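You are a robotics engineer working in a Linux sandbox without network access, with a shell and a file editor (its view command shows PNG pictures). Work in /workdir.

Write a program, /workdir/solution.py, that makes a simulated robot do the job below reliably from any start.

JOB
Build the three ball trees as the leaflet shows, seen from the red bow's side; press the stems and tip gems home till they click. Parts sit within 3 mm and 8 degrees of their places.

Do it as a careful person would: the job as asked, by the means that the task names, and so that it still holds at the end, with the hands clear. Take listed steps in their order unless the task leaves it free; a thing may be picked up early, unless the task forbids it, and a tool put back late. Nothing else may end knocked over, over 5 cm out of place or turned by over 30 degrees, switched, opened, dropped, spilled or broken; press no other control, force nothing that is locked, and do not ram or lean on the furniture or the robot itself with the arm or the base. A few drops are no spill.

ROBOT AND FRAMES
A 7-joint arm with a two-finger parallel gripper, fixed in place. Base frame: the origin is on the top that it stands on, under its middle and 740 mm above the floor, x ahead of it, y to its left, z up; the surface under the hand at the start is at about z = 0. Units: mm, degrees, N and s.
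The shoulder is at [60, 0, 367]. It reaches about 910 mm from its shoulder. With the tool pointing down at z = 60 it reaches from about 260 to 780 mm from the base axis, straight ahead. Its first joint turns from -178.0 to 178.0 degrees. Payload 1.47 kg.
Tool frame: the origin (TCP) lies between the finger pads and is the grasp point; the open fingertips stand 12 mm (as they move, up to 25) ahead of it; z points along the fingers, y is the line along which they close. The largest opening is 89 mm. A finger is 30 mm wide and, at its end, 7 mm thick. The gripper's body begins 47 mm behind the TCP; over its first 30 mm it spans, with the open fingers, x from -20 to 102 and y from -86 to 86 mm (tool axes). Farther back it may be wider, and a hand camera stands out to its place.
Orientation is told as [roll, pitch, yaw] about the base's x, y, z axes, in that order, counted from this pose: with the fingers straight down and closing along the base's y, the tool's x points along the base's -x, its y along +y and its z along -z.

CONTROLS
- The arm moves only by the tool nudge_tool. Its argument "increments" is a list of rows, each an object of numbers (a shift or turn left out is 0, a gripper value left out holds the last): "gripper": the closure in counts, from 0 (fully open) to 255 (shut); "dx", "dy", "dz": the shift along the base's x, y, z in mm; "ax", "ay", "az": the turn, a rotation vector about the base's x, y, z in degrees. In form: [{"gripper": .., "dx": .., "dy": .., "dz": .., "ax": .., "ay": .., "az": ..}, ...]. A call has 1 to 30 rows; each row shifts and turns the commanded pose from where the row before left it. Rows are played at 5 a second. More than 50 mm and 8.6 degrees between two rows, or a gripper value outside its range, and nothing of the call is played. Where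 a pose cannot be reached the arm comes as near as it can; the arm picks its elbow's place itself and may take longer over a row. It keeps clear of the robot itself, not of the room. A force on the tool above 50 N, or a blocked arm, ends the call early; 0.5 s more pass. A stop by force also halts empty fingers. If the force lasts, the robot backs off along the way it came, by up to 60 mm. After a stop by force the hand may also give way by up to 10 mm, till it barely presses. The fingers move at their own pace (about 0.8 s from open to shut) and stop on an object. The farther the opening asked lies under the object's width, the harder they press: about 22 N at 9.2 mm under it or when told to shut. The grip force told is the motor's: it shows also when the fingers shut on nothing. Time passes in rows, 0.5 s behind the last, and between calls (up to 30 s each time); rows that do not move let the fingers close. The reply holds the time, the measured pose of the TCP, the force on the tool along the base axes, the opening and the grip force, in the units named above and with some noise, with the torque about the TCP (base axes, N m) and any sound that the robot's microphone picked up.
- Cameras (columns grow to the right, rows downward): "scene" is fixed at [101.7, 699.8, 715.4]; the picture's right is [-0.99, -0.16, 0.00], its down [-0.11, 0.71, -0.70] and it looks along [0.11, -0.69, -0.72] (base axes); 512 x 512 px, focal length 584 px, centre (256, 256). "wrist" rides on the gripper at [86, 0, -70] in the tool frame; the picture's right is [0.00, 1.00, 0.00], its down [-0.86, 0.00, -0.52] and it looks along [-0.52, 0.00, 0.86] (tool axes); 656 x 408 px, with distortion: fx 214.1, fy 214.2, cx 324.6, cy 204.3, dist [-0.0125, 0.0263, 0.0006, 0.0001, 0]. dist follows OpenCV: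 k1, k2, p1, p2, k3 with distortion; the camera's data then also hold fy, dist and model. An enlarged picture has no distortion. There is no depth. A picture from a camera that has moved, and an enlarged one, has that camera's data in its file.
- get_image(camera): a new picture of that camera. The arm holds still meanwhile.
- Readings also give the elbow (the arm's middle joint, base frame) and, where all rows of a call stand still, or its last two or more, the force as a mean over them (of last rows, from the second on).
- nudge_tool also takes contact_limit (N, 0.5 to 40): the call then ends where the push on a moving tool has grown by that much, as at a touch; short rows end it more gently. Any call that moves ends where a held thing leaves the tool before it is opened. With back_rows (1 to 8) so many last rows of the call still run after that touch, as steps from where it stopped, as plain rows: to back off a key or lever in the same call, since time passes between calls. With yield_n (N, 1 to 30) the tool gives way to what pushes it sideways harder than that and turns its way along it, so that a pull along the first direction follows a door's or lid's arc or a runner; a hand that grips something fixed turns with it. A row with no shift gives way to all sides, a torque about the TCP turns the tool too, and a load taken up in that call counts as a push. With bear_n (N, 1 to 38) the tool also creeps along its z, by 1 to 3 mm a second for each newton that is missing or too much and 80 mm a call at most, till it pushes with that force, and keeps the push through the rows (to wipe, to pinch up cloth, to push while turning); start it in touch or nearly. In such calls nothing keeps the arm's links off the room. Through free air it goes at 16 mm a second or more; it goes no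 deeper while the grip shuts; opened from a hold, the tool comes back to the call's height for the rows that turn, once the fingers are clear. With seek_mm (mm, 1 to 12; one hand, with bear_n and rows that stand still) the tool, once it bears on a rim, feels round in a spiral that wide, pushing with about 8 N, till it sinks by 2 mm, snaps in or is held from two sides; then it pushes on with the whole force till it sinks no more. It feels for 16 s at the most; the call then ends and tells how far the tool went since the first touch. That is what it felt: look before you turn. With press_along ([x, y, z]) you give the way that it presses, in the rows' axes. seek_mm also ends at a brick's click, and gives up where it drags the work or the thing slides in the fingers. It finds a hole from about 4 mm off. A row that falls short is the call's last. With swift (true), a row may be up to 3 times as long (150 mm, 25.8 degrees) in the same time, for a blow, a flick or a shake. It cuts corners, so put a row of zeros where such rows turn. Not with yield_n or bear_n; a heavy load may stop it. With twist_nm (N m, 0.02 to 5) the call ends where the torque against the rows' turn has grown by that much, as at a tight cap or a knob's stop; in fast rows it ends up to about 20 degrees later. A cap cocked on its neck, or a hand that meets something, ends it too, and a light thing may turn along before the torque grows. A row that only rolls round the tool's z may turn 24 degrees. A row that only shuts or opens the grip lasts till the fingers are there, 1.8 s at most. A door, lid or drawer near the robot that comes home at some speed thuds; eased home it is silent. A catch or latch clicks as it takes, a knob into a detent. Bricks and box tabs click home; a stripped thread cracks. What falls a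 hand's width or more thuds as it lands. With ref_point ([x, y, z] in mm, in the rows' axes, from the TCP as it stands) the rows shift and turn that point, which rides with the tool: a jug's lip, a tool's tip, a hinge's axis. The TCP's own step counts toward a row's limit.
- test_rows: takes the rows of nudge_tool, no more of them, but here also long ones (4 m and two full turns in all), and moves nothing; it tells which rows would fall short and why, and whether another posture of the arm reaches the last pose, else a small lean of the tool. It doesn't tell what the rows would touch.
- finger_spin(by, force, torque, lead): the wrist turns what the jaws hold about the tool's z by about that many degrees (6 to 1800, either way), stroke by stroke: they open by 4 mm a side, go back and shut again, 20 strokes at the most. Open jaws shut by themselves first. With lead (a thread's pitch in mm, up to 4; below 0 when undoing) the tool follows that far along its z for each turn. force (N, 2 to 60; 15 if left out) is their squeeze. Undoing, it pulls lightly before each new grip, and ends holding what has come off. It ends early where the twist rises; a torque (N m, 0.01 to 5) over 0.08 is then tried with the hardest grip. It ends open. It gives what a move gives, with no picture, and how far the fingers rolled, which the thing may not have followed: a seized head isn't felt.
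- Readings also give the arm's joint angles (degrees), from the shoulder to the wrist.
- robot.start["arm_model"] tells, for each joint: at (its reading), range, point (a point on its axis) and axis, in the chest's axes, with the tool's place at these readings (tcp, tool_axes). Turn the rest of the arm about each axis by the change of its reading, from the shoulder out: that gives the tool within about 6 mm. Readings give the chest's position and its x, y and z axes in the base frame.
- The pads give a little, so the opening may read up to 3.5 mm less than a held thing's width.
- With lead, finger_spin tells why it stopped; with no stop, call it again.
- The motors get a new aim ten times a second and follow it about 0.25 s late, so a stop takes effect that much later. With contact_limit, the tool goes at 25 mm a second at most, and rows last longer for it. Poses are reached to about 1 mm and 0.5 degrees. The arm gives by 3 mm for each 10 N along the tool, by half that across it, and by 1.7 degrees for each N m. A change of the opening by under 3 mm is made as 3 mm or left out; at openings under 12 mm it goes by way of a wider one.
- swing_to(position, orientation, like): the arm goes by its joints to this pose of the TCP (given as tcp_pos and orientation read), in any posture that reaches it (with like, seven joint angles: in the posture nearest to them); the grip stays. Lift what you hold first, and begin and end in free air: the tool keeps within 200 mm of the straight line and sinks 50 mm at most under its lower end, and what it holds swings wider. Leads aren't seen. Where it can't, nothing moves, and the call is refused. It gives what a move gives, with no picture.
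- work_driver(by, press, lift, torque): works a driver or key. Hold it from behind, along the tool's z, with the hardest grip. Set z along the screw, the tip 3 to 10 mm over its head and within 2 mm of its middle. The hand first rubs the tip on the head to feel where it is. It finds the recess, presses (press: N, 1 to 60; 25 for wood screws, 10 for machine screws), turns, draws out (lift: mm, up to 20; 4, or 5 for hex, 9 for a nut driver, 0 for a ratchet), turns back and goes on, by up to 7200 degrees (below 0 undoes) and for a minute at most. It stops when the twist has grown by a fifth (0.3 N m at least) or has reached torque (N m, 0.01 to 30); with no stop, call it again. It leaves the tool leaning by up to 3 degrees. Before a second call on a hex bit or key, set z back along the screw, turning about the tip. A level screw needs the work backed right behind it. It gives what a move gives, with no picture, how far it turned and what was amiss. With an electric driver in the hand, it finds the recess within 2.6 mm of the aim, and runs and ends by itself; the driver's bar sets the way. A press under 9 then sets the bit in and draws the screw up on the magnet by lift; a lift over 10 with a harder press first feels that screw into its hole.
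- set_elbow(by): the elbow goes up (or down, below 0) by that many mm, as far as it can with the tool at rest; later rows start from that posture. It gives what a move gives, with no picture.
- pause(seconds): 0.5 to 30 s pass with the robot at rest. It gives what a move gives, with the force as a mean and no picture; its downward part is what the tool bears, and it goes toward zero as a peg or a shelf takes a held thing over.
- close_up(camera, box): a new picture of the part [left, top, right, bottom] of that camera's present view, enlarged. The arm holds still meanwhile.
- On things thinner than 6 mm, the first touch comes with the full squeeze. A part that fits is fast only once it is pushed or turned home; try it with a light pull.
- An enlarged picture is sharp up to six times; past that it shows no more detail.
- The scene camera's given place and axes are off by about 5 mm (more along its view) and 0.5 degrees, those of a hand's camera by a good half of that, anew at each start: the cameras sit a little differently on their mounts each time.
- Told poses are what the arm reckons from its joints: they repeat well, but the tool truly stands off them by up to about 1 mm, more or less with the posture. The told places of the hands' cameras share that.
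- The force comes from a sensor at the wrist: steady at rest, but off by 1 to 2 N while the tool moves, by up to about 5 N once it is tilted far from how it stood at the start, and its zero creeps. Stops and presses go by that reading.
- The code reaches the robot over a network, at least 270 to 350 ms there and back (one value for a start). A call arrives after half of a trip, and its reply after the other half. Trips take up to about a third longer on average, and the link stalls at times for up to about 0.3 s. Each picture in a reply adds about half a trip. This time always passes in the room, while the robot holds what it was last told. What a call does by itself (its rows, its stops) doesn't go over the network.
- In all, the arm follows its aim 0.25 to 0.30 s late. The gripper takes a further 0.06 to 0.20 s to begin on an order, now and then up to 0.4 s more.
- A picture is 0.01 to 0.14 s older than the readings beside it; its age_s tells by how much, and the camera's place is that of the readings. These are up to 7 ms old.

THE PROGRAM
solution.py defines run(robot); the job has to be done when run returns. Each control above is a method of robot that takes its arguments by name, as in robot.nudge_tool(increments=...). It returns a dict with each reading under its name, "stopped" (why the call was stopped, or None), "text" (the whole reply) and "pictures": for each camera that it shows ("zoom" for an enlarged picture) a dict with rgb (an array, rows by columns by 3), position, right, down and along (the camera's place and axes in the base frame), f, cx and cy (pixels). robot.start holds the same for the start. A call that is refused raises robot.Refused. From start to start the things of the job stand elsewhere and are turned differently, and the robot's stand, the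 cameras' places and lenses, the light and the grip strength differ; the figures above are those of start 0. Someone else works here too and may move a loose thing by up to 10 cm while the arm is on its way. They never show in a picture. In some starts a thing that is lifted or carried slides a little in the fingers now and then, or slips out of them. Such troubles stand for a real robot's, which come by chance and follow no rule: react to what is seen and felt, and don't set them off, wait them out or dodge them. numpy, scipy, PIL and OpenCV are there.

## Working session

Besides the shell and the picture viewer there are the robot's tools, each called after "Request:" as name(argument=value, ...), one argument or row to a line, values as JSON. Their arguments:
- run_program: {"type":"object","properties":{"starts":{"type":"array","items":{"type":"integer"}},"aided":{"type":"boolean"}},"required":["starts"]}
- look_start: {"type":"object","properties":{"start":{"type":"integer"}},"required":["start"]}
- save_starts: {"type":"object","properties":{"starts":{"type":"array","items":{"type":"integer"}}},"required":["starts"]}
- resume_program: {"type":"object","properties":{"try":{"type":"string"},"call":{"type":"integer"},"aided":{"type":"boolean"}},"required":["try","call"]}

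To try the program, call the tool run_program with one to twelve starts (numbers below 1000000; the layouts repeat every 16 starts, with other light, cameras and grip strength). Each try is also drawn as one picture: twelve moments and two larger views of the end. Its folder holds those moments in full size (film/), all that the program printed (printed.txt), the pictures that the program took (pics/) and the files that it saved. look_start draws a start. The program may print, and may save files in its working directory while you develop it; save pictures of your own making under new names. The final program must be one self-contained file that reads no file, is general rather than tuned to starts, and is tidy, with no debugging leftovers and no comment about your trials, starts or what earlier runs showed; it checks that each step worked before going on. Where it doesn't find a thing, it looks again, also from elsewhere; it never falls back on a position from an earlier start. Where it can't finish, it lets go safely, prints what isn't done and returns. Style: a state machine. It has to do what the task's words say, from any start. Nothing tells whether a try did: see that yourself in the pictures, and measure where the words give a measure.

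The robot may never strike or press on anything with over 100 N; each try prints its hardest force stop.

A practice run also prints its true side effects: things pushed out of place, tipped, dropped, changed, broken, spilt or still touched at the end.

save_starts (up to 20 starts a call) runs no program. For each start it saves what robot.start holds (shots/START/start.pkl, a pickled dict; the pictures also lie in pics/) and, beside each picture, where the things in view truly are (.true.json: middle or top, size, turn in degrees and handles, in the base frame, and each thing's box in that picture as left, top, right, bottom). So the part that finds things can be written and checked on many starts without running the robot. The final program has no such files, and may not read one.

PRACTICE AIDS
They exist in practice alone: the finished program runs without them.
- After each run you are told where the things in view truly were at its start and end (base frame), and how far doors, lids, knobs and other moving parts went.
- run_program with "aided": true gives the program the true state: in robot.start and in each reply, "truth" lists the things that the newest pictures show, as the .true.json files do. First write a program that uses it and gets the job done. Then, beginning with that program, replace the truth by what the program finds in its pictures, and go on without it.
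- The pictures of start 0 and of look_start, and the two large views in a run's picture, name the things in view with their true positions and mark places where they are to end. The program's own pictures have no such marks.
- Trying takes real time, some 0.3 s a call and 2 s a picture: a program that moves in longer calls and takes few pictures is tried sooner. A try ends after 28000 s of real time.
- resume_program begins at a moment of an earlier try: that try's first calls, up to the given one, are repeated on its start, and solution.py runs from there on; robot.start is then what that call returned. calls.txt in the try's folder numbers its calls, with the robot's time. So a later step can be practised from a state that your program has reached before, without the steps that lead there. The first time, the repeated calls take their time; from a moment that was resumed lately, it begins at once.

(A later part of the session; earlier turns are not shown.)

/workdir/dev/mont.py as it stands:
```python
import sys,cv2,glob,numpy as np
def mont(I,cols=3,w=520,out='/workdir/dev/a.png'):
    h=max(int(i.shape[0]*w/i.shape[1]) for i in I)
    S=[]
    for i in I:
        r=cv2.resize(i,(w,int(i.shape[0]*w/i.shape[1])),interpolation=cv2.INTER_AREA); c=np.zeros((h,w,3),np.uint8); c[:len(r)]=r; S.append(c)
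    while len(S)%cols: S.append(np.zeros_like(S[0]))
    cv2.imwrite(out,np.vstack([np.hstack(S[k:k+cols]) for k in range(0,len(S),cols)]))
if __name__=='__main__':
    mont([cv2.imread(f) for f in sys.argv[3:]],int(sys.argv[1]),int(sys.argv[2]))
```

Request:
run_program(
  starts=[80005,80002,80011,80007,80010,80003],
)

```text
start 80005: the program ran to its end; ended at 865 s after 467 calls; force stops 0; side effects: none; picture: runs/035_start80005/film.png
truly, at the start (base frame, mm): tree plinth middle [285.0, 140.0, 23.0], turned 59.0 degrees; trunk sleeve middle [155.0, 434.0, 12.0], turned 104.0 degrees; drilled white ball middle [281.0, -139.0, 27.0], turned 24.0 degrees; trunk sleeve middle [288.0, 493.0, 20.0], turned 104.0 degrees; drilled silver ball middle [221.0, -291.0, 32.0], turned 164.0 degrees; spacer bead middle [408.0, -122.0, 11.0], turned 47.0 degrees; drilled white ball middle [371.0, -475.0, 21.0], turned -17.0 degrees; trunk sleeve middle [362.0, 498.0, 20.0], turned 36.0 degrees; drilled silver ball middle [309.0, -251.0, 32.0], turned -92.0 degrees; spacer bead middle [376.0, -226.0, 15.0], turned -149.0 degrees; short stem middle [233.0, 435.0, 53.0], turned -90.0 degrees; tip gem middle [191.0, 582.0, 21.0], turned 76.0 degrees; tall stem middle [318.0, 435.0, 84.0], turned -90.0 degrees; tip gem middle [232.0, 398.0, 21.0], turned 1.0 degrees; medium stem middle [403.0, 435.0, 65.0], turned -90.0 degrees; tip gem middle [269.0, 570.0, 21.0], turned 19.0 degrees
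truly, at the end (base frame, mm): tree plinth middle [285.0, 141.0, 23.0], turned 59.0 degrees; trunk sleeve middle [323.0, 213.0, 54.0], turned -77.0 degrees; drilled white ball middle [281.0, 142.0, 146.0], turned 90.0 degrees; trunk sleeve middle [240.0, 72.0, 54.0], turned -6.0 degrees; drilled silver ball middle [283.0, 142.0, 90.0], turned -115.0 degrees; spacer bead middle [324.0, 212.0, 121.0], turned -3.0 degrees; drilled white ball middle [240.0, 71.0, 85.0], turned -154.0 degrees; trunk sleeve middle [282.0, 141.0, 54.0], turned 25.0 degrees; drilled silver ball middle [324.0, 213.0, 90.0], turned 10.0 degrees; spacer bead middle [281.0, 142.0, 121.0], turned -84.0 degrees; tip gem middle [240.0, 72.0, 117.0], turned -39.0 degrees; tip gem middle [282.0, 142.0, 179.0], turned 120.0 degrees; tip gem middle [324.0, 213.0, 142.0], turned -22.0 degrees; stem board middle [318.0, 490.0, 18.0], turned -90.0 degrees; leaflet middle [543.0, 149.0, 133.0], turned -81.0 degrees
left tree: done
middle tree: done
right tree: done

start 80002: the program ran to its end; ended at 881 s after 483 calls; force stops 0; side effects: none; picture: runs/035_start80002/film.png
truly, at the start (base frame, mm): tree plinth middle [300.0, 148.0, 23.0], turned -105.0 degrees; trunk sleeve middle [213.0, 577.0, 20.0], turned -132.0 degrees; drilled white ball middle [318.0, -170.0, 27.0], turned -90.0 degrees; trunk sleeve middle [360.0, 571.0, 20.0], turned 69.0 degrees; drilled silver ball middle [202.0, 17.0, 26.0], turned -53.0 degrees; spacer bead middle [345.0, -108.0, 7.0], turned -32.0 degrees; drilled white ball middle [277.0, -241.0, 27.0], turned -117.0 degrees; trunk sleeve middle [403.0, 495.0, 20.0], turned -90.0 degrees; drilled silver ball middle [272.0, -473.0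, 26.0], turned 46.0 degrees; spacer bead middle [407.0, -328.0, 15.0], turned -178.0 degrees; short stem middle [233.0, 435.0, 53.0], turned -90.0 degrees; tip gem middle [192.0, 450.0, 21.0], turned -171.0 degrees; tall stem middle [318.0, 435.0, 84.0], turned -90.0 degrees; tip gem middle [271.0, 364.0, 12.0], turned -3.0 degrees; medium stem middle [403.0, 435.0, 65.0], turned -90.0 degrees; tip gem middle [337.0, 394.0, 21.0], turned 30.0 degrees
truly, at the end (base frame, mm): tree plinth middle [300.0, 148.0, 23.0], turned -105.0 degrees; trunk sleeve middle [324.0, 226.0, 54.0], turned -157.0 degrees; drilled white ball middle [324.0, 226.0, 85.0], turned 12.0 degrees; trunk sleeve middle [282.0, 68.0, 54.0], turned -19.0 degrees; drilled silver ball middle [281.0, 68.0, 90.0], turned -147.0 degrees; spacer bead middle [281.0, 68.0, 121.0], turned 71.0 degrees; drilled white ball middle [303.0, 147.0, 146.0], turned -70.0 degrees; trunk sleeve middle [304.0, 147.0, 54.0], turned -123.0 degrees; drilled silver ball middle [302.0, 147.0, 90.0], turned -49.0 degrees; spacer bead middle [303.0, 147.0, 121.0], turned -111.0 degrees; tip gem middle [324.0, 226.0, 117.0], turned -130.0 degrees; tip gem middle [303.0, 147.0, 179.0], turned 52.0 degrees; tip gem middle [282.0, 68.0, 142.0], turned 140.0 degrees; leaflet middle [549.0, 145.0, 133.0], turned -86.0 degrees; ball board middle [318.0, -230.0, 18.0], turned -90.0 degrees
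left tree: done
middle tree: done
right tree: done

start 80011: the program ran to its end; ended at 1004 s after 529 calls; force stops 0; side effects: none; picture: runs/035_start80011/film.png
truly, at the start (base frame, mm): tree plinth middle [331.0, -99.0, 23.0], turned 10.0 degrees; trunk sleeve middle [557.0, 269.0, 20.0], turned 109.0 degrees; drilled white ball middle [183.0, -278.0, 27.0], turned -129.0 degrees; trunk sleeve middle [646.0, 312.0, 20.0], turned 15.0 degrees; drilled silver ball middle [117.0, -224.0, 32.0], turned -129.0 degrees; spacer bead middle [205.0, -351.0, 15.0], turned 54.0 degrees; drilled white ball middle [25.0, -298.0, 27.0], turned -147.0 degrees; trunk sleeve middle [678.0, 175.0, 20.0], turned 65.0 degrees; drilled silver ball middle [115.0, -375.0, 32.0], turned -148.0 degrees; spacer bead middle [249.0, -298.0, 15.0], turned -171.0 degrees; short stem middle [543.0, 213.0, 53.0], turned -135.0 degrees; tip gem middle [508.0, 360.0, 13.0], turned 35.0 degrees; tall stem middle [603.0, 153.0, 84.0], turned -135.0 degrees; tip gem middle [686.0, 287.0, 21.0], turned 139.0 degrees; medium stem middle [663.0, 93.0, 65.0], turned -135.0 degrees; tip gem middle [466.0, 178.0, 11.0], turned 123.0 degrees
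truly, at the end (base frame, mm): tree plinth middle [331.0, -99.0, 23.0], turned 10.0 degrees; trunk sleeve middle [249.0, -110.0, 54.0], turned 12.0 degrees; drilled white ball middle [249.0, -109.0, 85.0], turned -55.0 degrees; trunk sleeve middle [330.0, -97.0, 54.0], turned -14.0 degrees; drilled silver ball middle [411.0, -83.0, 90.0], turned 178.0 degrees; spacer bead middle [330.0, -96.0, 121.0], turned 110.0 degrees; drilled white ball middle [330.0, -96.0, 146.0], turned -18.0 degrees; trunk sleeve middle [411.0, -82.0, 54.0], turned -22.0 degrees; drilled silver ball middle [331.0, -96.0, 90.0], turned -66.0 degrees; spacer bead middle [411.0, -82.0, 121.0], turned -131.0 degrees; tip gem middle [249.0, -110.0, 117.0], turned -47.0 degrees; tip gem middle [330.0, -96.0, 179.0], turned 112.0 degrees; tip gem middle [411.0, -82.0, 142.0], turned 137.0 degrees; leaflet middle [572.0, -228.0, 133.0], turned -130.0 degrees; ball board middle [145.0, -324.0, 18.0], turned -129.0 degrees
pick: the fingers did not close on the trunk sleeve
inspect: no trunk sleeve is to be made out where one was seen
left tree: done
middle tree: done
right tree: done

start 80007: the program ran to its end; ended at 862 s after 476 calls; force stops 0; side effects: none; picture: runs/035_start80007/film.png
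truly, at the start (base frame, mm): tree plinth middle [316.0, 68.0, 23.0], turned -87.0 degrees; trunk sleeve middle [100.0, 564.0, 12.0], turned 28.0 degrees; drilled white ball middle [426.0, -315.0, 27.0], turned 13.0 degrees; trunk sleeve middle [275.0, 484.0, 20.0], turned 167.0 degrees; drilled silver ball middle [236.0, -227.0, 32.0], turned -65.0 degrees; spacer bead middle [207.0, -164.0, 15.0], turned 170.0 degrees; drilled white ball middle [119.0, -308.0, 19.0], turned -53.0 degrees; trunk sleeve middle [264.0, 361.0, 12.0], turned 5.0 degrees; drilled silver ball middle [352.0, -94.0, 26.0], turned 176.0 degrees; spacer bead middle [317.0, -338.0, 11.0], turned 71.0 degrees; short stem middle [233.0, 435.0, 53.0], turned -90.0 degrees; tip gem middle [126.0, 470.0, 13.0], turned -75.0 degrees; tall stem middle [318.0, 435.0, 84.0], turned -90.0 degrees; tip gem middle [253.0, 566.0, 21.0], turned -2.0 degrees; medium stem middle [403.0, 435.0, 65.0], turned -90.0 degrees; tip gem middle [428.0, 574.0, 21.0], turned -5.0 degrees
truly, at the end (base frame, mm): tree plinth middle [316.0, 68.0, 23.0], turned -87.0 degrees; trunk sleeve middle [322.0, -14.0, 54.0], turned -63.0 degrees; drilled white ball middle [316.0, 150.0, 85.0], turned -136.0 degrees; trunk sleeve middle [315.0, 150.0, 54.0], turned 128.0 degrees; drilled silver ball middle [320.0, 67.0, 90.0], turned 10.0 degrees; spacer bead middle [323.0, -14.0, 121.0], turned 169.0 degrees; drilled white ball middle [319.0, 69.0, 146.0], turned 27.0 degrees; trunk sleeve middle [319.0, 67.0, 54.0], turned -75.0 degrees; drilled silver ball middle [324.0, -14.0, 90.0], turned 79.0 degrees; spacer bead middle [319.0, 68.0, 121.0], turned -1.0 degrees; tip gem middle [316.0, 150.0, 117.0], turned -90.0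 degrees; tip gem middle [319.0, 68.0, 179.0], turned -63.0 degrees; tip gem middle [323.0, -14.0, 142.0], turned -180.0 degrees; ball board middle [318.0, -230.0, 18.0], turned -90.0 degrees; leaflet middle [573.0, 173.0, 133.0], turned -91.0 degrees
left tree: done
middle tree: done
right tree: done

start 80010: the program ran to its end; ended at 866 s after 466 calls; force stops 0; side effects: none; picture: runs/035_start80010/film.png
truly, at the start (base frame, mm): tree plinth middle [247.0, 175.0, 23.0], turned 116.0 degrees; trunk sleeve middle [49.0, 457.0, 12.0], turned -69.0 degrees; drilled white ball middle [284.0, -193.0, 27.0], turned 87.0 degrees; trunk sleeve middle [260.0, 556.0, 20.0], turned -21.0 degrees; drilled silver ball middle [238.0, -91.0, 32.0], turned 82.0 degrees; spacer bead middle [351.0, -120.0, 15.0], turned -170.0 degrees; drilled white ball middle [297.0, -261.0, 27.0], turned 13.0 degrees; trunk sleeve middle [211.0, 411.0, 12.0], turned -4.0 degrees; drilled silver ball middle [379.0, -435.0, 26.0], turned 103.0 degrees; spacer bead middle [409.0, -86.0, 15.0], turned 42.0 degrees; short stem middle [233.0, 485.0, 53.0], turned -90.0 degrees; tip gem middle [161.0, 552.0, 13.0], turned -10.0 degrees; tall stem middle [318.0, 485.0, 84.0], turned -90.0 degrees; tip gem middle [384.0, 542.0, 21.0], turned -23.0 degrees; medium stem middle [403.0, 485.0, 65.0], turned -90.0 degrees; tip gem middle [256.0, 626.0, 21.0], turned -65.0 degrees
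truly, at the end (base frame, mm): tree plinth middle [247.0, 175.0, 23.0], turned 116.0 degrees; trunk sleeve middle [244.0, 173.0, 54.0], turned -115.0 degrees; drilled white ball middle [280.0, 100.0, 85.0], turned 154.0 degrees; trunk sleeve middle [280.0, 100.0, 54.0], turned -66.0 degrees; drilled silver ball middle [245.0, 173.0, 90.0], turned -163.0 degrees; spacer bead middle [208.0, 247.0, 121.0], turned -107.0 degrees; drilled white ball middle [244.0, 173.0, 146.0], turned 112.0 degrees; trunk sleeve middle [207.0, 247.0, 54.0], turned 86.0 degrees; drilled silver ball middle [207.0, 246.0, 90.0], turned -123.0 degrees; spacer bead middle [244.0, 173.0, 121.0], turned 105.0 degrees; tall stem middle [244.0, 173.0, 98.0], turned -118.0 degrees; tip gem middle [244.0, 173.0, 179.0], turned -9.0 degrees; tip gem middle [207.0, 247.0, 142.0], turned -64.0 degrees; stem board middle [318.0, 540.0, 18.0], turned -90.0 degrees; leaflet middle [581.0, 128.0, 133.0], turned -91.0 degrees
left tree: done
middle tree: done
right tree: done

start 80003: the program ran to its end; ended at 960 s after 521 calls; force stops 0; side effects: none; picture: runs/035_start80003/film.png
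truly, at the start (base frame, mm): tree plinth middle [323.0, 31.0, 23.0], turned 54.0 degrees; trunk sleeve middle [117.0, 493.0, 12.0], turned 87.0 degrees; drilled white ball middle [337.0, -286.0, 27.0], turned 78.0 degrees; trunk sleeve middle [279.0, 460.0, 20.0], turned -154.0 degrees; drilled silver ball middle [252.0, -176.0, 32.0], turned -67.0 degrees; spacer bead middle [458.0, -306.0, 15.0], turned -178.0 degrees; drilled white ball middle [234.0, -314.0, 27.0], turned 171.0 degrees; trunk sleeve middle [433.0, 491.0, 20.0], turned 163.0 degrees; drilled silver ball middle [395.0, -183.0, 32.0], turned 177.0 degrees; spacer bead middle [376.0, -365.0, 11.0], turned 63.0 degrees; short stem middle [233.0, 385.0, 53.0], turned -90.0 degrees; tip gem middle [186.0, 407.0, 21.0], turned -100.0 degrees; tall stem middle [318.0, 385.0, 84.0], turned -90.0 degrees; tip gem middle [325.0, 465.0, 21.0], turned 21.0 degrees; medium stem middle [403.0, 385.0, 65.0], turned -90.0 degrees; tip gem middle [381.0, 528.0, 21.0], turned 54.0 degrees
truly, at the end (base frame, mm): tree plinth middle [323.0, 31.0, 23.0], turned 54.0 degrees; trunk sleeve middle [369.0, 99.0, 54.0], turned 5.0 degrees; drilled white ball middle [272.0, -34.0, 85.0], turned 101.0 degrees; trunk sleeve middle [320.0, 32.0, 54.0], turned 151.0 degrees; drilled silver ball middle [368.0, 99.0, 90.0], turned -104.0 degrees; spacer bead middle [321.0, 32.0, 121.0], turned 4.0 degrees; drilled white ball middle [320.0, 32.0, 146.0], turned -63.0 degrees; trunk sleeve middle [272.0, -34.0, 54.0], turned -14.0 degrees; drilled silver ball middle [321.0, 33.0, 90.0], turned -95.0 degrees; spacer bead middle [368.0, 99.0, 121.0], turned 166.0 degrees; tip gem middle [273.0, -34.0, 117.0], turned 91.0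 degrees; tip gem middle [321.0, 33.0, 179.0], turned -53.0 degrees; tip gem middle [368.0, 99.0, 142.0], turned 3.0 degrees; leaflet middle [554.0, 94.0, 133.0], turned -91.0 degrees; stem board middle [318.0, 440.0, 18.0], turned -90.0 degrees
pick: the trunk sleeve has moved
inspect: no trunk sleeve is to be made out where one was seen
left tree: done
middle tree: done
right tree: done
```

```bash
cd /workdir; python3 dev/mont.py 3 420 $(ls runs/035_start80010/pics/*_zoom.png | tail -3)
```

```text
(no output)
```

View /workdir/dev/a.png

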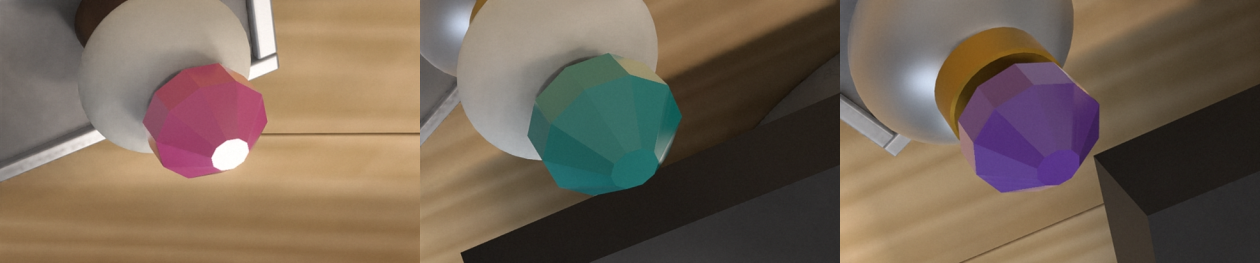

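Request:
run_program(
  starts=[90000,90004,90008,90013,90014,90015],
)

```text
start 90000: the program ran to its end; ended at 1027 s after 523 calls; force stops 0; side effects: none; picture: runs/036_start90000/film.png
truly, at the start (base frame, mm): tree plinth middle [309.0, -115.0, 23.0], turned -133.0 degrees; trunk sleeve middle [154.0, 224.0, 12.0], turned 91.0 degrees; drilled white ball middle [254.0, -408.0, 27.0], turned 106.0 degrees; trunk sleeve middle [179.0, 157.0, 12.0], turned 4.0 degrees; drilled silver ball middle [207.0, -343.0, 32.0], turned 24.0 degrees; spacer bead middle [330.0, -401.0, 15.0], turned -127.0 degrees; drilled white ball middle [250.0, -590.0, 19.0], turned -87.0 degrees; trunk sleeve middle [324.0, 196.0, 20.0], turned -70.0 degrees; drilled silver ball middle [415.0, -416.0, 32.0], turned 139.0 degrees; spacer bead middle [330.0, -498.0, 15.0], turned 119.0 degrees; short stem middle [233.0, 235.0, 53.0], turned -90.0 degrees; tip gem middle [163.0, 367.0, 13.0], turned 130.0 degrees; tall stem middle [318.0, 235.0, 84.0], turned -90.0 degrees; tip gem middle [301.0, 375.0, 21.0], turned -124.0 degrees; medium stem middle [403.0, 235.0, 65.0], turned -90.0 degrees; tip gem middle [414.0, 161.0, 12.0], turned -1.0 degrees
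truly, at the end (base frame, mm): tree plinth middle [309.0, -115.0, 23.0], turned -133.0 degrees; trunk sleeve middle [367.0, -57.0, 54.0], turned -110.0 degrees; drilled white ball middle [367.0, -56.0, 85.0], turned 165.0 degrees; trunk sleeve middle [255.0, -177.0, 54.0], turned 55.0 degrees; drilled silver ball middle [255.0, -176.0, 90.0], turned 36.0 degrees; spacer bead middle [310.0, -117.0, 121.0], turned -85.0 degrees; drilled white ball middle [311.0, -117.0, 146.0], turned -45.0 degrees; trunk sleeve middle [310.0, -117.0, 54.0], turned -10.0 degrees; drilled silver ball middle [311.0, -117.0, 90.0], turned 96.0 degrees; spacer bead middle [255.0, -177.0, 121.0], turned 127.0 degrees; tip gem middle [367.0, -57.0, 117.0], turned -67.0 degrees; tall stem middle [311.0, -117.0, 98.0], turned -156.0 degrees; tip gem middle [311.0, -117.0, 179.0], turned 134.0 degrees; tip gem middle [255.0, -177.0, 142.0], turned 177.0 degrees; ball board middle [311.0, -410.0, 18.0], turned -78.0 degrees; leaflet middle [566.0, -47.0, 133.0], turned -93.0 degrees
inspect: no trunk sleeve is to be made out where one was seen
inspect: no trunk sleeve is to be made out where one was seen
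search: there is no place to look from
left tree: done
middle tree: done
right tree: done

start 90004: the program ran to its end; ended at 844 s after 474 calls; force stops 0; side effects: none; picture: runs/036_start90004/film.png
truly, at the start (base frame, mm): tree plinth middle [292.0, 93.0, 23.0], turned -59.0 degrees; trunk sleeve middle [202.0, 465.0, 20.0], turned -90.0 degrees; drilled white ball middle [186.0, -446.0, 19.0], turned -15.0 degrees; trunk sleeve middle [391.0, 342.0, 20.0], turned 146.0 degrees; drilled silver ball middle [302.0, -282.0, 32.0], turned 1.0 degrees; spacer bead middle [360.0, -225.0, 15.0], turned 123.0 degrees; drilled white ball middle [353.0, -491.0, 21.0], turned 56.0 degrees; trunk sleeve middle [417.0, 430.0, 20.0], turned -136.0 degrees; drilled silver ball middle [264.0, -358.0, 32.0], turned -109.0 degrees; spacer bead middle [304.0, -175.0, 12.0], turned -72.0 degrees; short stem middle [233.0, 385.0, 53.0], turned -90.0 degrees; tip gem middle [92.0, 512.0, 13.0], turned 68.0 degrees; tall stem middle [318.0, 385.0, 84.0], turned -90.0 degrees; tip gem middle [263.0, 444.0, 21.0], turned 177.0 degrees; medium stem middle [403.0, 385.0, 65.0], turned -90.0 degrees; tip gem middle [359.0, 431.0, 21.0], turned -23.0 degrees
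truly, at the end (base frame, mm): tree plinth middle [292.0, 93.0, 23.0], turned -59.0 degrees; trunk sleeve middle [294.0, 94.0, 54.0], turned -161.0 degrees; drilled white ball middle [295.0, 95.0, 146.0], turned 71.0 degrees; trunk sleeve middle [337.0, 24.0, 54.0], turned 56.0 degrees; drilled silver ball middle [295.0, 94.0, 90.0], turned 71.0 degrees; spacer bead middle [295.0, 95.0, 121.0], turned 174.0 degrees; drilled white ball middle [252.0, 165.0, 85.0], turned -148.0 degrees; trunk sleeve middle [252.0, 165.0, 54.0], turned 126.0 degrees; drilled silver ball middle [337.0, 25.0, 90.0], turned -56.0 degrees; spacer bead middle [337.0, 25.0, 121.0], turned -81.0 degrees; tip gem middle [252.0, 165.0, 117.0], turned -10.0 degrees; tip gem middle [295.0, 95.0, 179.0], turned 139.0 degrees; tip gem middle [337.0, 25.0, 142.0], turned -122.0 degrees; leaflet middle [574.0, 92.0, 133.0], turned -93.0 degrees; stem board middle [318.0, 440.0, 18.0], turned -90.0 degrees
left tree: done
middle tree: done
right tree: done

start 90008: the program ran to its end; ended at 926 s after 489 calls; force stops 0; side effects: none; picture: runs/036_start90008/film.png
truly, at the start (base frame, mm): tree plinth middle [253.0, 165.0, 23.0], turned -97.0 degrees; trunk sleeve middle [12.0, 456.0, 12.0], turned 19.0 degrees; drilled white ball middle [247.0, -72.0, 19.0], turned 92.0 degrees; trunk sleeve middle [287.0, 522.0, 20.0], turned 88.0 degrees; drilled silver ball middle [183.0, -203.0, 32.0], turned -54.0 degrees; spacer bead middle [365.0, -249.0, 15.0], turned -173.0 degrees; drilled white ball middle [333.0, -53.0, 19.0], turned 82.0 degrees; trunk sleeve middle [326.0, 445.0, 20.0], turned 97.0 degrees; drilled silver ball middle [262.0, -281.0, 32.0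], turned 34.0 degrees; spacer bead middle [326.0, -207.0, 15.0], turned 128.0 degrees; short stem middle [183.0, 485.0, 53.0], turned -90.0 degrees; tip gem middle [145.0, 606.0, 21.0], turned 88.0 degrees; tall stem middle [268.0, 485.0, 84.0], turned -90.0 degrees; tip gem middle [307.0, 582.0, 21.0], turned -10.0 degrees; medium stem middle [353.0, 485.0, 65.0], turned -90.0 degrees; tip gem middle [372.0, 626.0, 21.0], turned -73.0 degrees
truly, at the end (base frame, mm): tree plinth middle [253.0, 164.0, 23.0], turned -97.0 degrees; trunk sleeve middle [256.0, 164.0, 54.0], turned 48.0 degrees; drilled white ball middle [256.0, 164.0, 146.0], turned 158.0 degrees; trunk sleeve middle [248.0, 82.0, 54.0], turned 33.0 degrees; drilled silver ball middle [257.0, 163.0, 90.0], turned 50.0 degrees; spacer bead middle [256.0, 164.0, 121.0], turned -127.0 degrees; drilled white ball middle [266.0, 246.0, 85.0], turned 166.0 degrees; trunk sleeve middle [266.0, 245.0, 54.0], turned 55.0 degrees; drilled silver ball middle [248.0, 83.0, 90.0], turned 133.0 degrees; spacer bead middle [247.0, 83.0, 121.0], turned 140.0 degrees; tip gem middle [266.0, 246.0, 117.0], turned 61.0 degrees; tip gem middle [256.0, 164.0, 179.0], turned -57.0 degrees; tip gem middle [247.0, 83.0, 142.0], turned 156.0 degrees; leaflet middle [491.0, 198.0, 133.0], turned -90.0 degrees; ball board middle [268.0, -225.0, 18.0], turned -85.0 degrees
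pick: the white ball has moved
inspect: no white ball is to be made out where one was seen
left tree: done
middle tree: done
right tree: done

start 90013: the program ran to its end; ended at 877 s after 486 calls; force stops 0; side effects: none; picture: runs/036_start90013/film.png
truly, at the start (base frame, mm): tree plinth middle [296.0, 137.0, 23.0], turned 91.0 degrees; trunk sleeve middle [217.0, 572.0, 20.0], turned 4.0 degrees; drilled white ball middle [309.0, -86.0, 27.0], turned 38.0 degrees; trunk sleeve middle [396.0, 442.0, 20.0], turned -136.0 degrees; drilled silver ball middle [222.0, -276.0, 32.0], turned 83.0 degrees; spacer bead middle [313.0, -288.0, 11.0], turned -149.0 degrees; drilled white ball middle [426.0, -269.0, 27.0], turned -34.0 degrees; trunk sleeve middle [178.0, 424.0, 12.0], turned -52.0 degrees; drilled silver ball middle [318.0, -205.0, 32.0], turned -90.0 degrees; spacer bead middle [399.0, -171.0, 15.0], turned 151.0 degrees; short stem middle [233.0, 485.0, 53.0], turned -90.0 degrees; tip gem middle [44.0, 473.0, 13.0], turned 86.0 degrees; tall stem middle [318.0, 485.0, 84.0], turned -90.0 degrees; tip gem middle [319.0, 527.0, 21.0], turned 113.0 degrees; medium stem middle [403.0, 485.0, 65.0], turned -90.0 degrees; tip gem middle [365.0, 514.0, 21.0], turned -19.0 degrees
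truly, at the end (base frame, mm): tree plinth middle [296.0, 137.0, 23.0], turned 91.0 degrees; trunk sleeve middle [295.0, 54.0, 54.0], turned -91.0 degrees; drilled white ball middle [294.0, 136.0, 146.0], turned 121.0 degrees; trunk sleeve middle [293.0, 137.0, 54.0], turned 48.0 degrees; drilled silver ball middle [291.0, 218.0, 90.0], turned -176.0 degrees; spacer bead middle [291.0, 218.0, 121.0], turned -9.0 degrees; drilled white ball middle [295.0, 54.0, 85.0], turned -4.0 degrees; trunk sleeve middle [292.0, 219.0, 54.0], turned -77.0 degrees; drilled silver ball middle [294.0, 136.0, 90.0], turned 33.0 degrees; spacer bead middle [293.0, 137.0, 121.0], turned -161.0 degrees; tip gem middle [295.0, 55.0, 117.0], turned -3.0 degrees; tip gem middle [293.0, 137.0, 179.0], turned 50.0 degrees; tip gem middle [291.0, 219.0, 142.0], turned -118.0 degrees; leaflet middle [568.0, 154.0, 133.0], turned -86.0 degrees; ball board middle [318.0, -180.0, 18.0], turned -90.0 degrees
pick: the purple gem has moved
inspect: no purple gem is to be made out where one was seen
left tree: done
middle tree: done
right tree: done

start 90014: the program ran to its end; ended at 914 s after 488 calls; force stops 0; side effects: none; picture: runs/036_start90014/film.png
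truly, at the start (base frame, mm): tree plinth middle [312.0, 149.0, 23.0], turned 128.0 degrees; trunk sleeve middle [74.0, 553.0, 12.0], turned -13.0 degrees; drilled white ball middle [412.0, -258.0, 27.0], turned 28.0 degrees; trunk sleeve middle [408.0, 619.0, 12.0], turned -177.0 degrees; drilled silver ball middle [238.0, -163.0, 32.0], turned -88.0 degrees; spacer bead middle [344.0, -259.0, 15.0], turned -25.0 degrees; trunk sleeve middle [347.0, 604.0, 16.0], turned -84.0 degrees; drilled silver ball middle [303.0, -420.0, 24.0], turned -123.0 degrees; spacer bead middle [379.0, -139.0, 15.0], turned 176.0 degrees; short stem middle [233.0, 435.0, 53.0], turned -90.0 degrees; tip gem middle [204.0, 532.0, 21.0], turned 141.0 degrees; tall stem middle [318.0, 435.0, 84.0], turned -90.0 degrees; tip gem middle [244.0, 393.0, 21.0], turned 96.0 degrees; medium stem middle [403.0, 435.0, 65.0], turned -90.0 degrees; tip gem middle [368.0, 512.0, 21.0], turned 121.0 degrees; leaflet middle [545.0, 144.0, 133.0], turned -87.0 degrees
truly, at the end (base frame, mm): tree plinth middle [312.0, 149.0, 23.0], turned 128.0 degrees; trunk sleeve middle [359.0, 82.0, 54.0], turned -85.0 degrees; drilled white ball middle [359.0, 82.0, 85.0], turned 64.0 degrees; drilled silver ball middle [309.0, 147.0, 90.0], turned -37.0 degrees; spacer bead middle [259.0, 212.0, 121.0], turned 59.0 degrees; drilled white ball middle [309.0, 148.0, 146.0], turned 42.0 degrees; trunk sleeve middle [259.0, 213.0, 54.0], turned 34.0 degrees; drilled silver ball middle [259.0, 212.0, 90.0], turned -6.0 degrees; spacer bead middle [310.0, 147.0, 121.0], turned -134.0 degrees; tip gem middle [360.0, 82.0, 117.0], turned 73.0 degrees; tip gem middle [309.0, 147.0, 179.0], turned 49.0 degrees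; tip gem middle [259.0, 212.0, 142.0], turned 103.0 degrees; leaflet middle [545.0, 144.0, 133.0], turned -87.0 degrees; stem board middle [318.0, 490.0, 18.0], turned -90.0 degrees; ball board middle [325.0, -220.0, 18.0], turned -88.0 degrees
left tree: done
middle tree: done
right tree: done

start 90015: the program ran to its end; ended at 1041 s after 579 calls; force stops 0; side effects: none; picture: runs/036_start90015/film.png
truly, at the start (base frame, mm): tree plinth middle [377.0, -80.0, 23.0], turned -104.0 degrees; trunk sleeve middle [532.0, 260.0, 20.0], turned 12.0 degrees; trunk sleeve middle [511.0, 139.0, 12.0], turned -48.0 degrees; drilled silver ball middle [116.0, -215.0, 32.0], turned -136.0 degrees; spacer bead middle [286.0, -323.0, 12.0], turned -57.0 degrees; drilled white ball middle [223.0, -276.0, 27.0], turned -142.0 degrees; trunk sleeve middle [605.0, 211.0, 20.0], turned 153.0 degrees; drilled silver ball middle [94.0, -410.0, 32.0], turned -124.0 degrees; short stem middle [543.0, 213.0, 53.0], turned -135.0 degrees; tip gem middle [537.0, 352.0, 13.0], turned -77.0 degrees; tall stem middle [603.0, 153.0, 84.0], turned -135.0 degrees; tip gem middle [711.0, 245.0, 21.0], turned 47.0 degrees; medium stem middle [663.0, 93.0, 65.0], turned -135.0 degrees; tip gem middle [630.0, 258.0, 21.0], turned 74.0 degrees; stem board middle [642.0, 192.0, 18.0], turned -135.0 degrees
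truly, at the end (base frame, mm): tree plinth middle [377.0, -80.0, 23.0], turned -104.0 degrees; trunk sleeve middle [380.0, -82.0, 54.0], turned -95.0 degrees; drilled white ball middle [381.0, -81.0, 146.0], turned 82.0 degrees; trunk sleeve middle [360.0, -161.0, 54.0], turned 14.0 degrees; drilled silver ball middle [381.0, -82.0, 90.0], turned -87.0 degrees; spacer bead middle [380.0, -81.0, 121.0], turned 92.0 degrees; drilled white ball middle [401.0, -1.0, 85.0], turned -105.0 degrees; trunk sleeve middle [401.0, -1.0, 54.0], turned 123.0 degrees; drilled silver ball middle [360.0, -161.0, 90.0], turned -77.0 degrees; spacer bead middle [360.0, -160.0, 121.0], turned 32.0 degrees; tip gem middle [401.0, -2.0, 117.0], turned -122.0 degrees; tip gem middle [380.0, -81.0, 179.0], turned 5.0 degrees; tip gem middle [360.0, -160.0, 142.0], turned 26.0 degrees; leaflet middle [615.0, -199.0, 133.0], turned -135.0 degrees; ball board middle [131.0, -319.0, 18.0], turned -136.0 degrees
inspect: no spacer bead is to be made out where one was seen
pick: the white ball has moved
inspect: no white ball is to be made out where one was seen
left tree: done
middle tree: done
right tree: done
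```

```bash
cd /workdir; for d in runs/03[56]_*; do cmp solution.py $d/solution.py || echo differs $d; done; python3 - <<'EOF'
import sys,glob,cv2; sys.path.insert(0,'dev')
from mont import mont
I=[]
for d in sorted(glob.glob('runs/03[56]_start*')):
    for k,f in enumerate(sorted(glob.glob(d+'/pics/*_zoom.png'))[-3:]):
        im=cv2.imread(f)
        if k==0: cv2.putText(im,d[-5:],(8,60),0,2,(0,255,0),5)
        I.append(im)
mont(I,6,220)
EOF
```

```text
(no output)
```

View /workdir/dev/a.png

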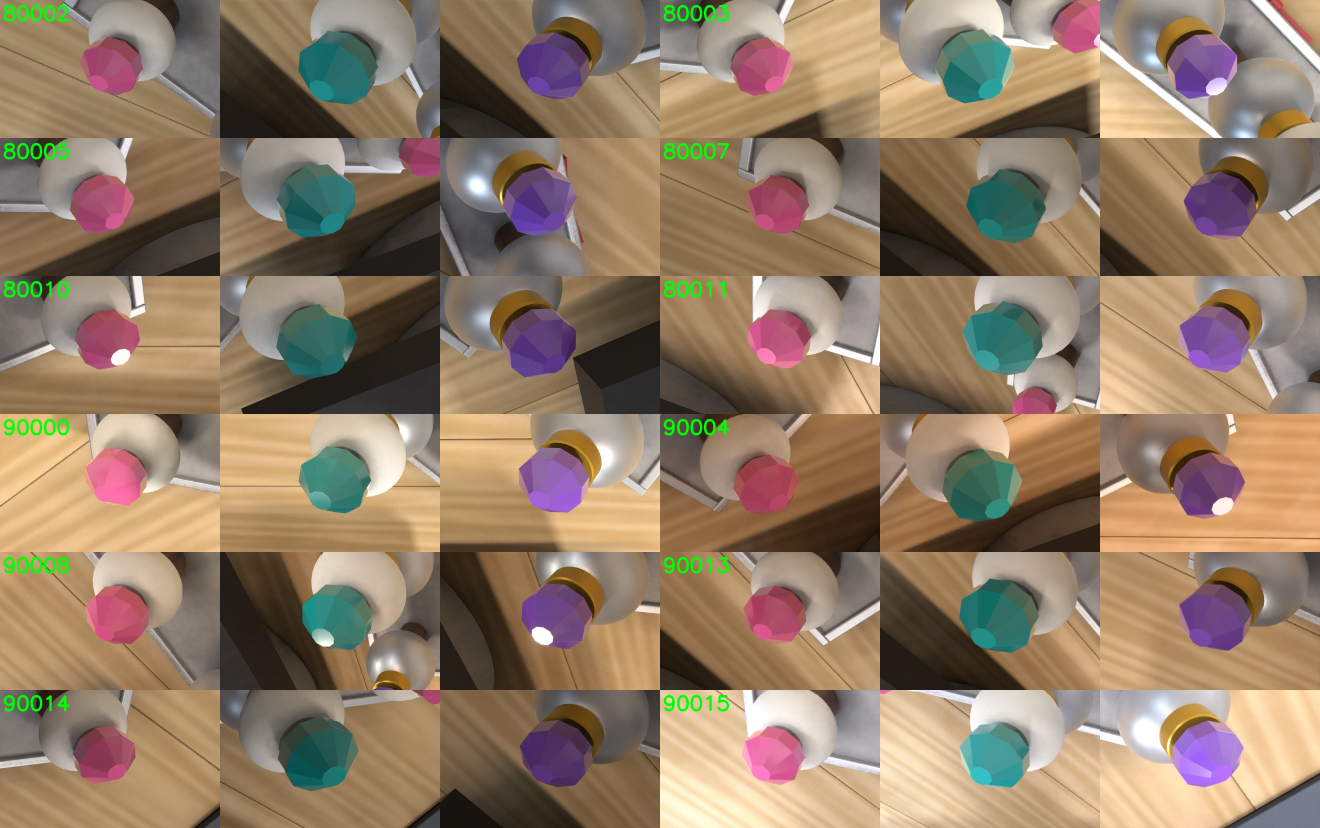

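```bash
cd /workdir && cmp solution.py dev/solution_ctx7_c.py && echo same && python3 -m py_compile solution.py && echo compiles && wc -l solution.py && grep -nE "open\(|pickle|truth|np\.load|imread|imwrite" solution.py | head
```

```text
same
compiles
2385 solution.py
```

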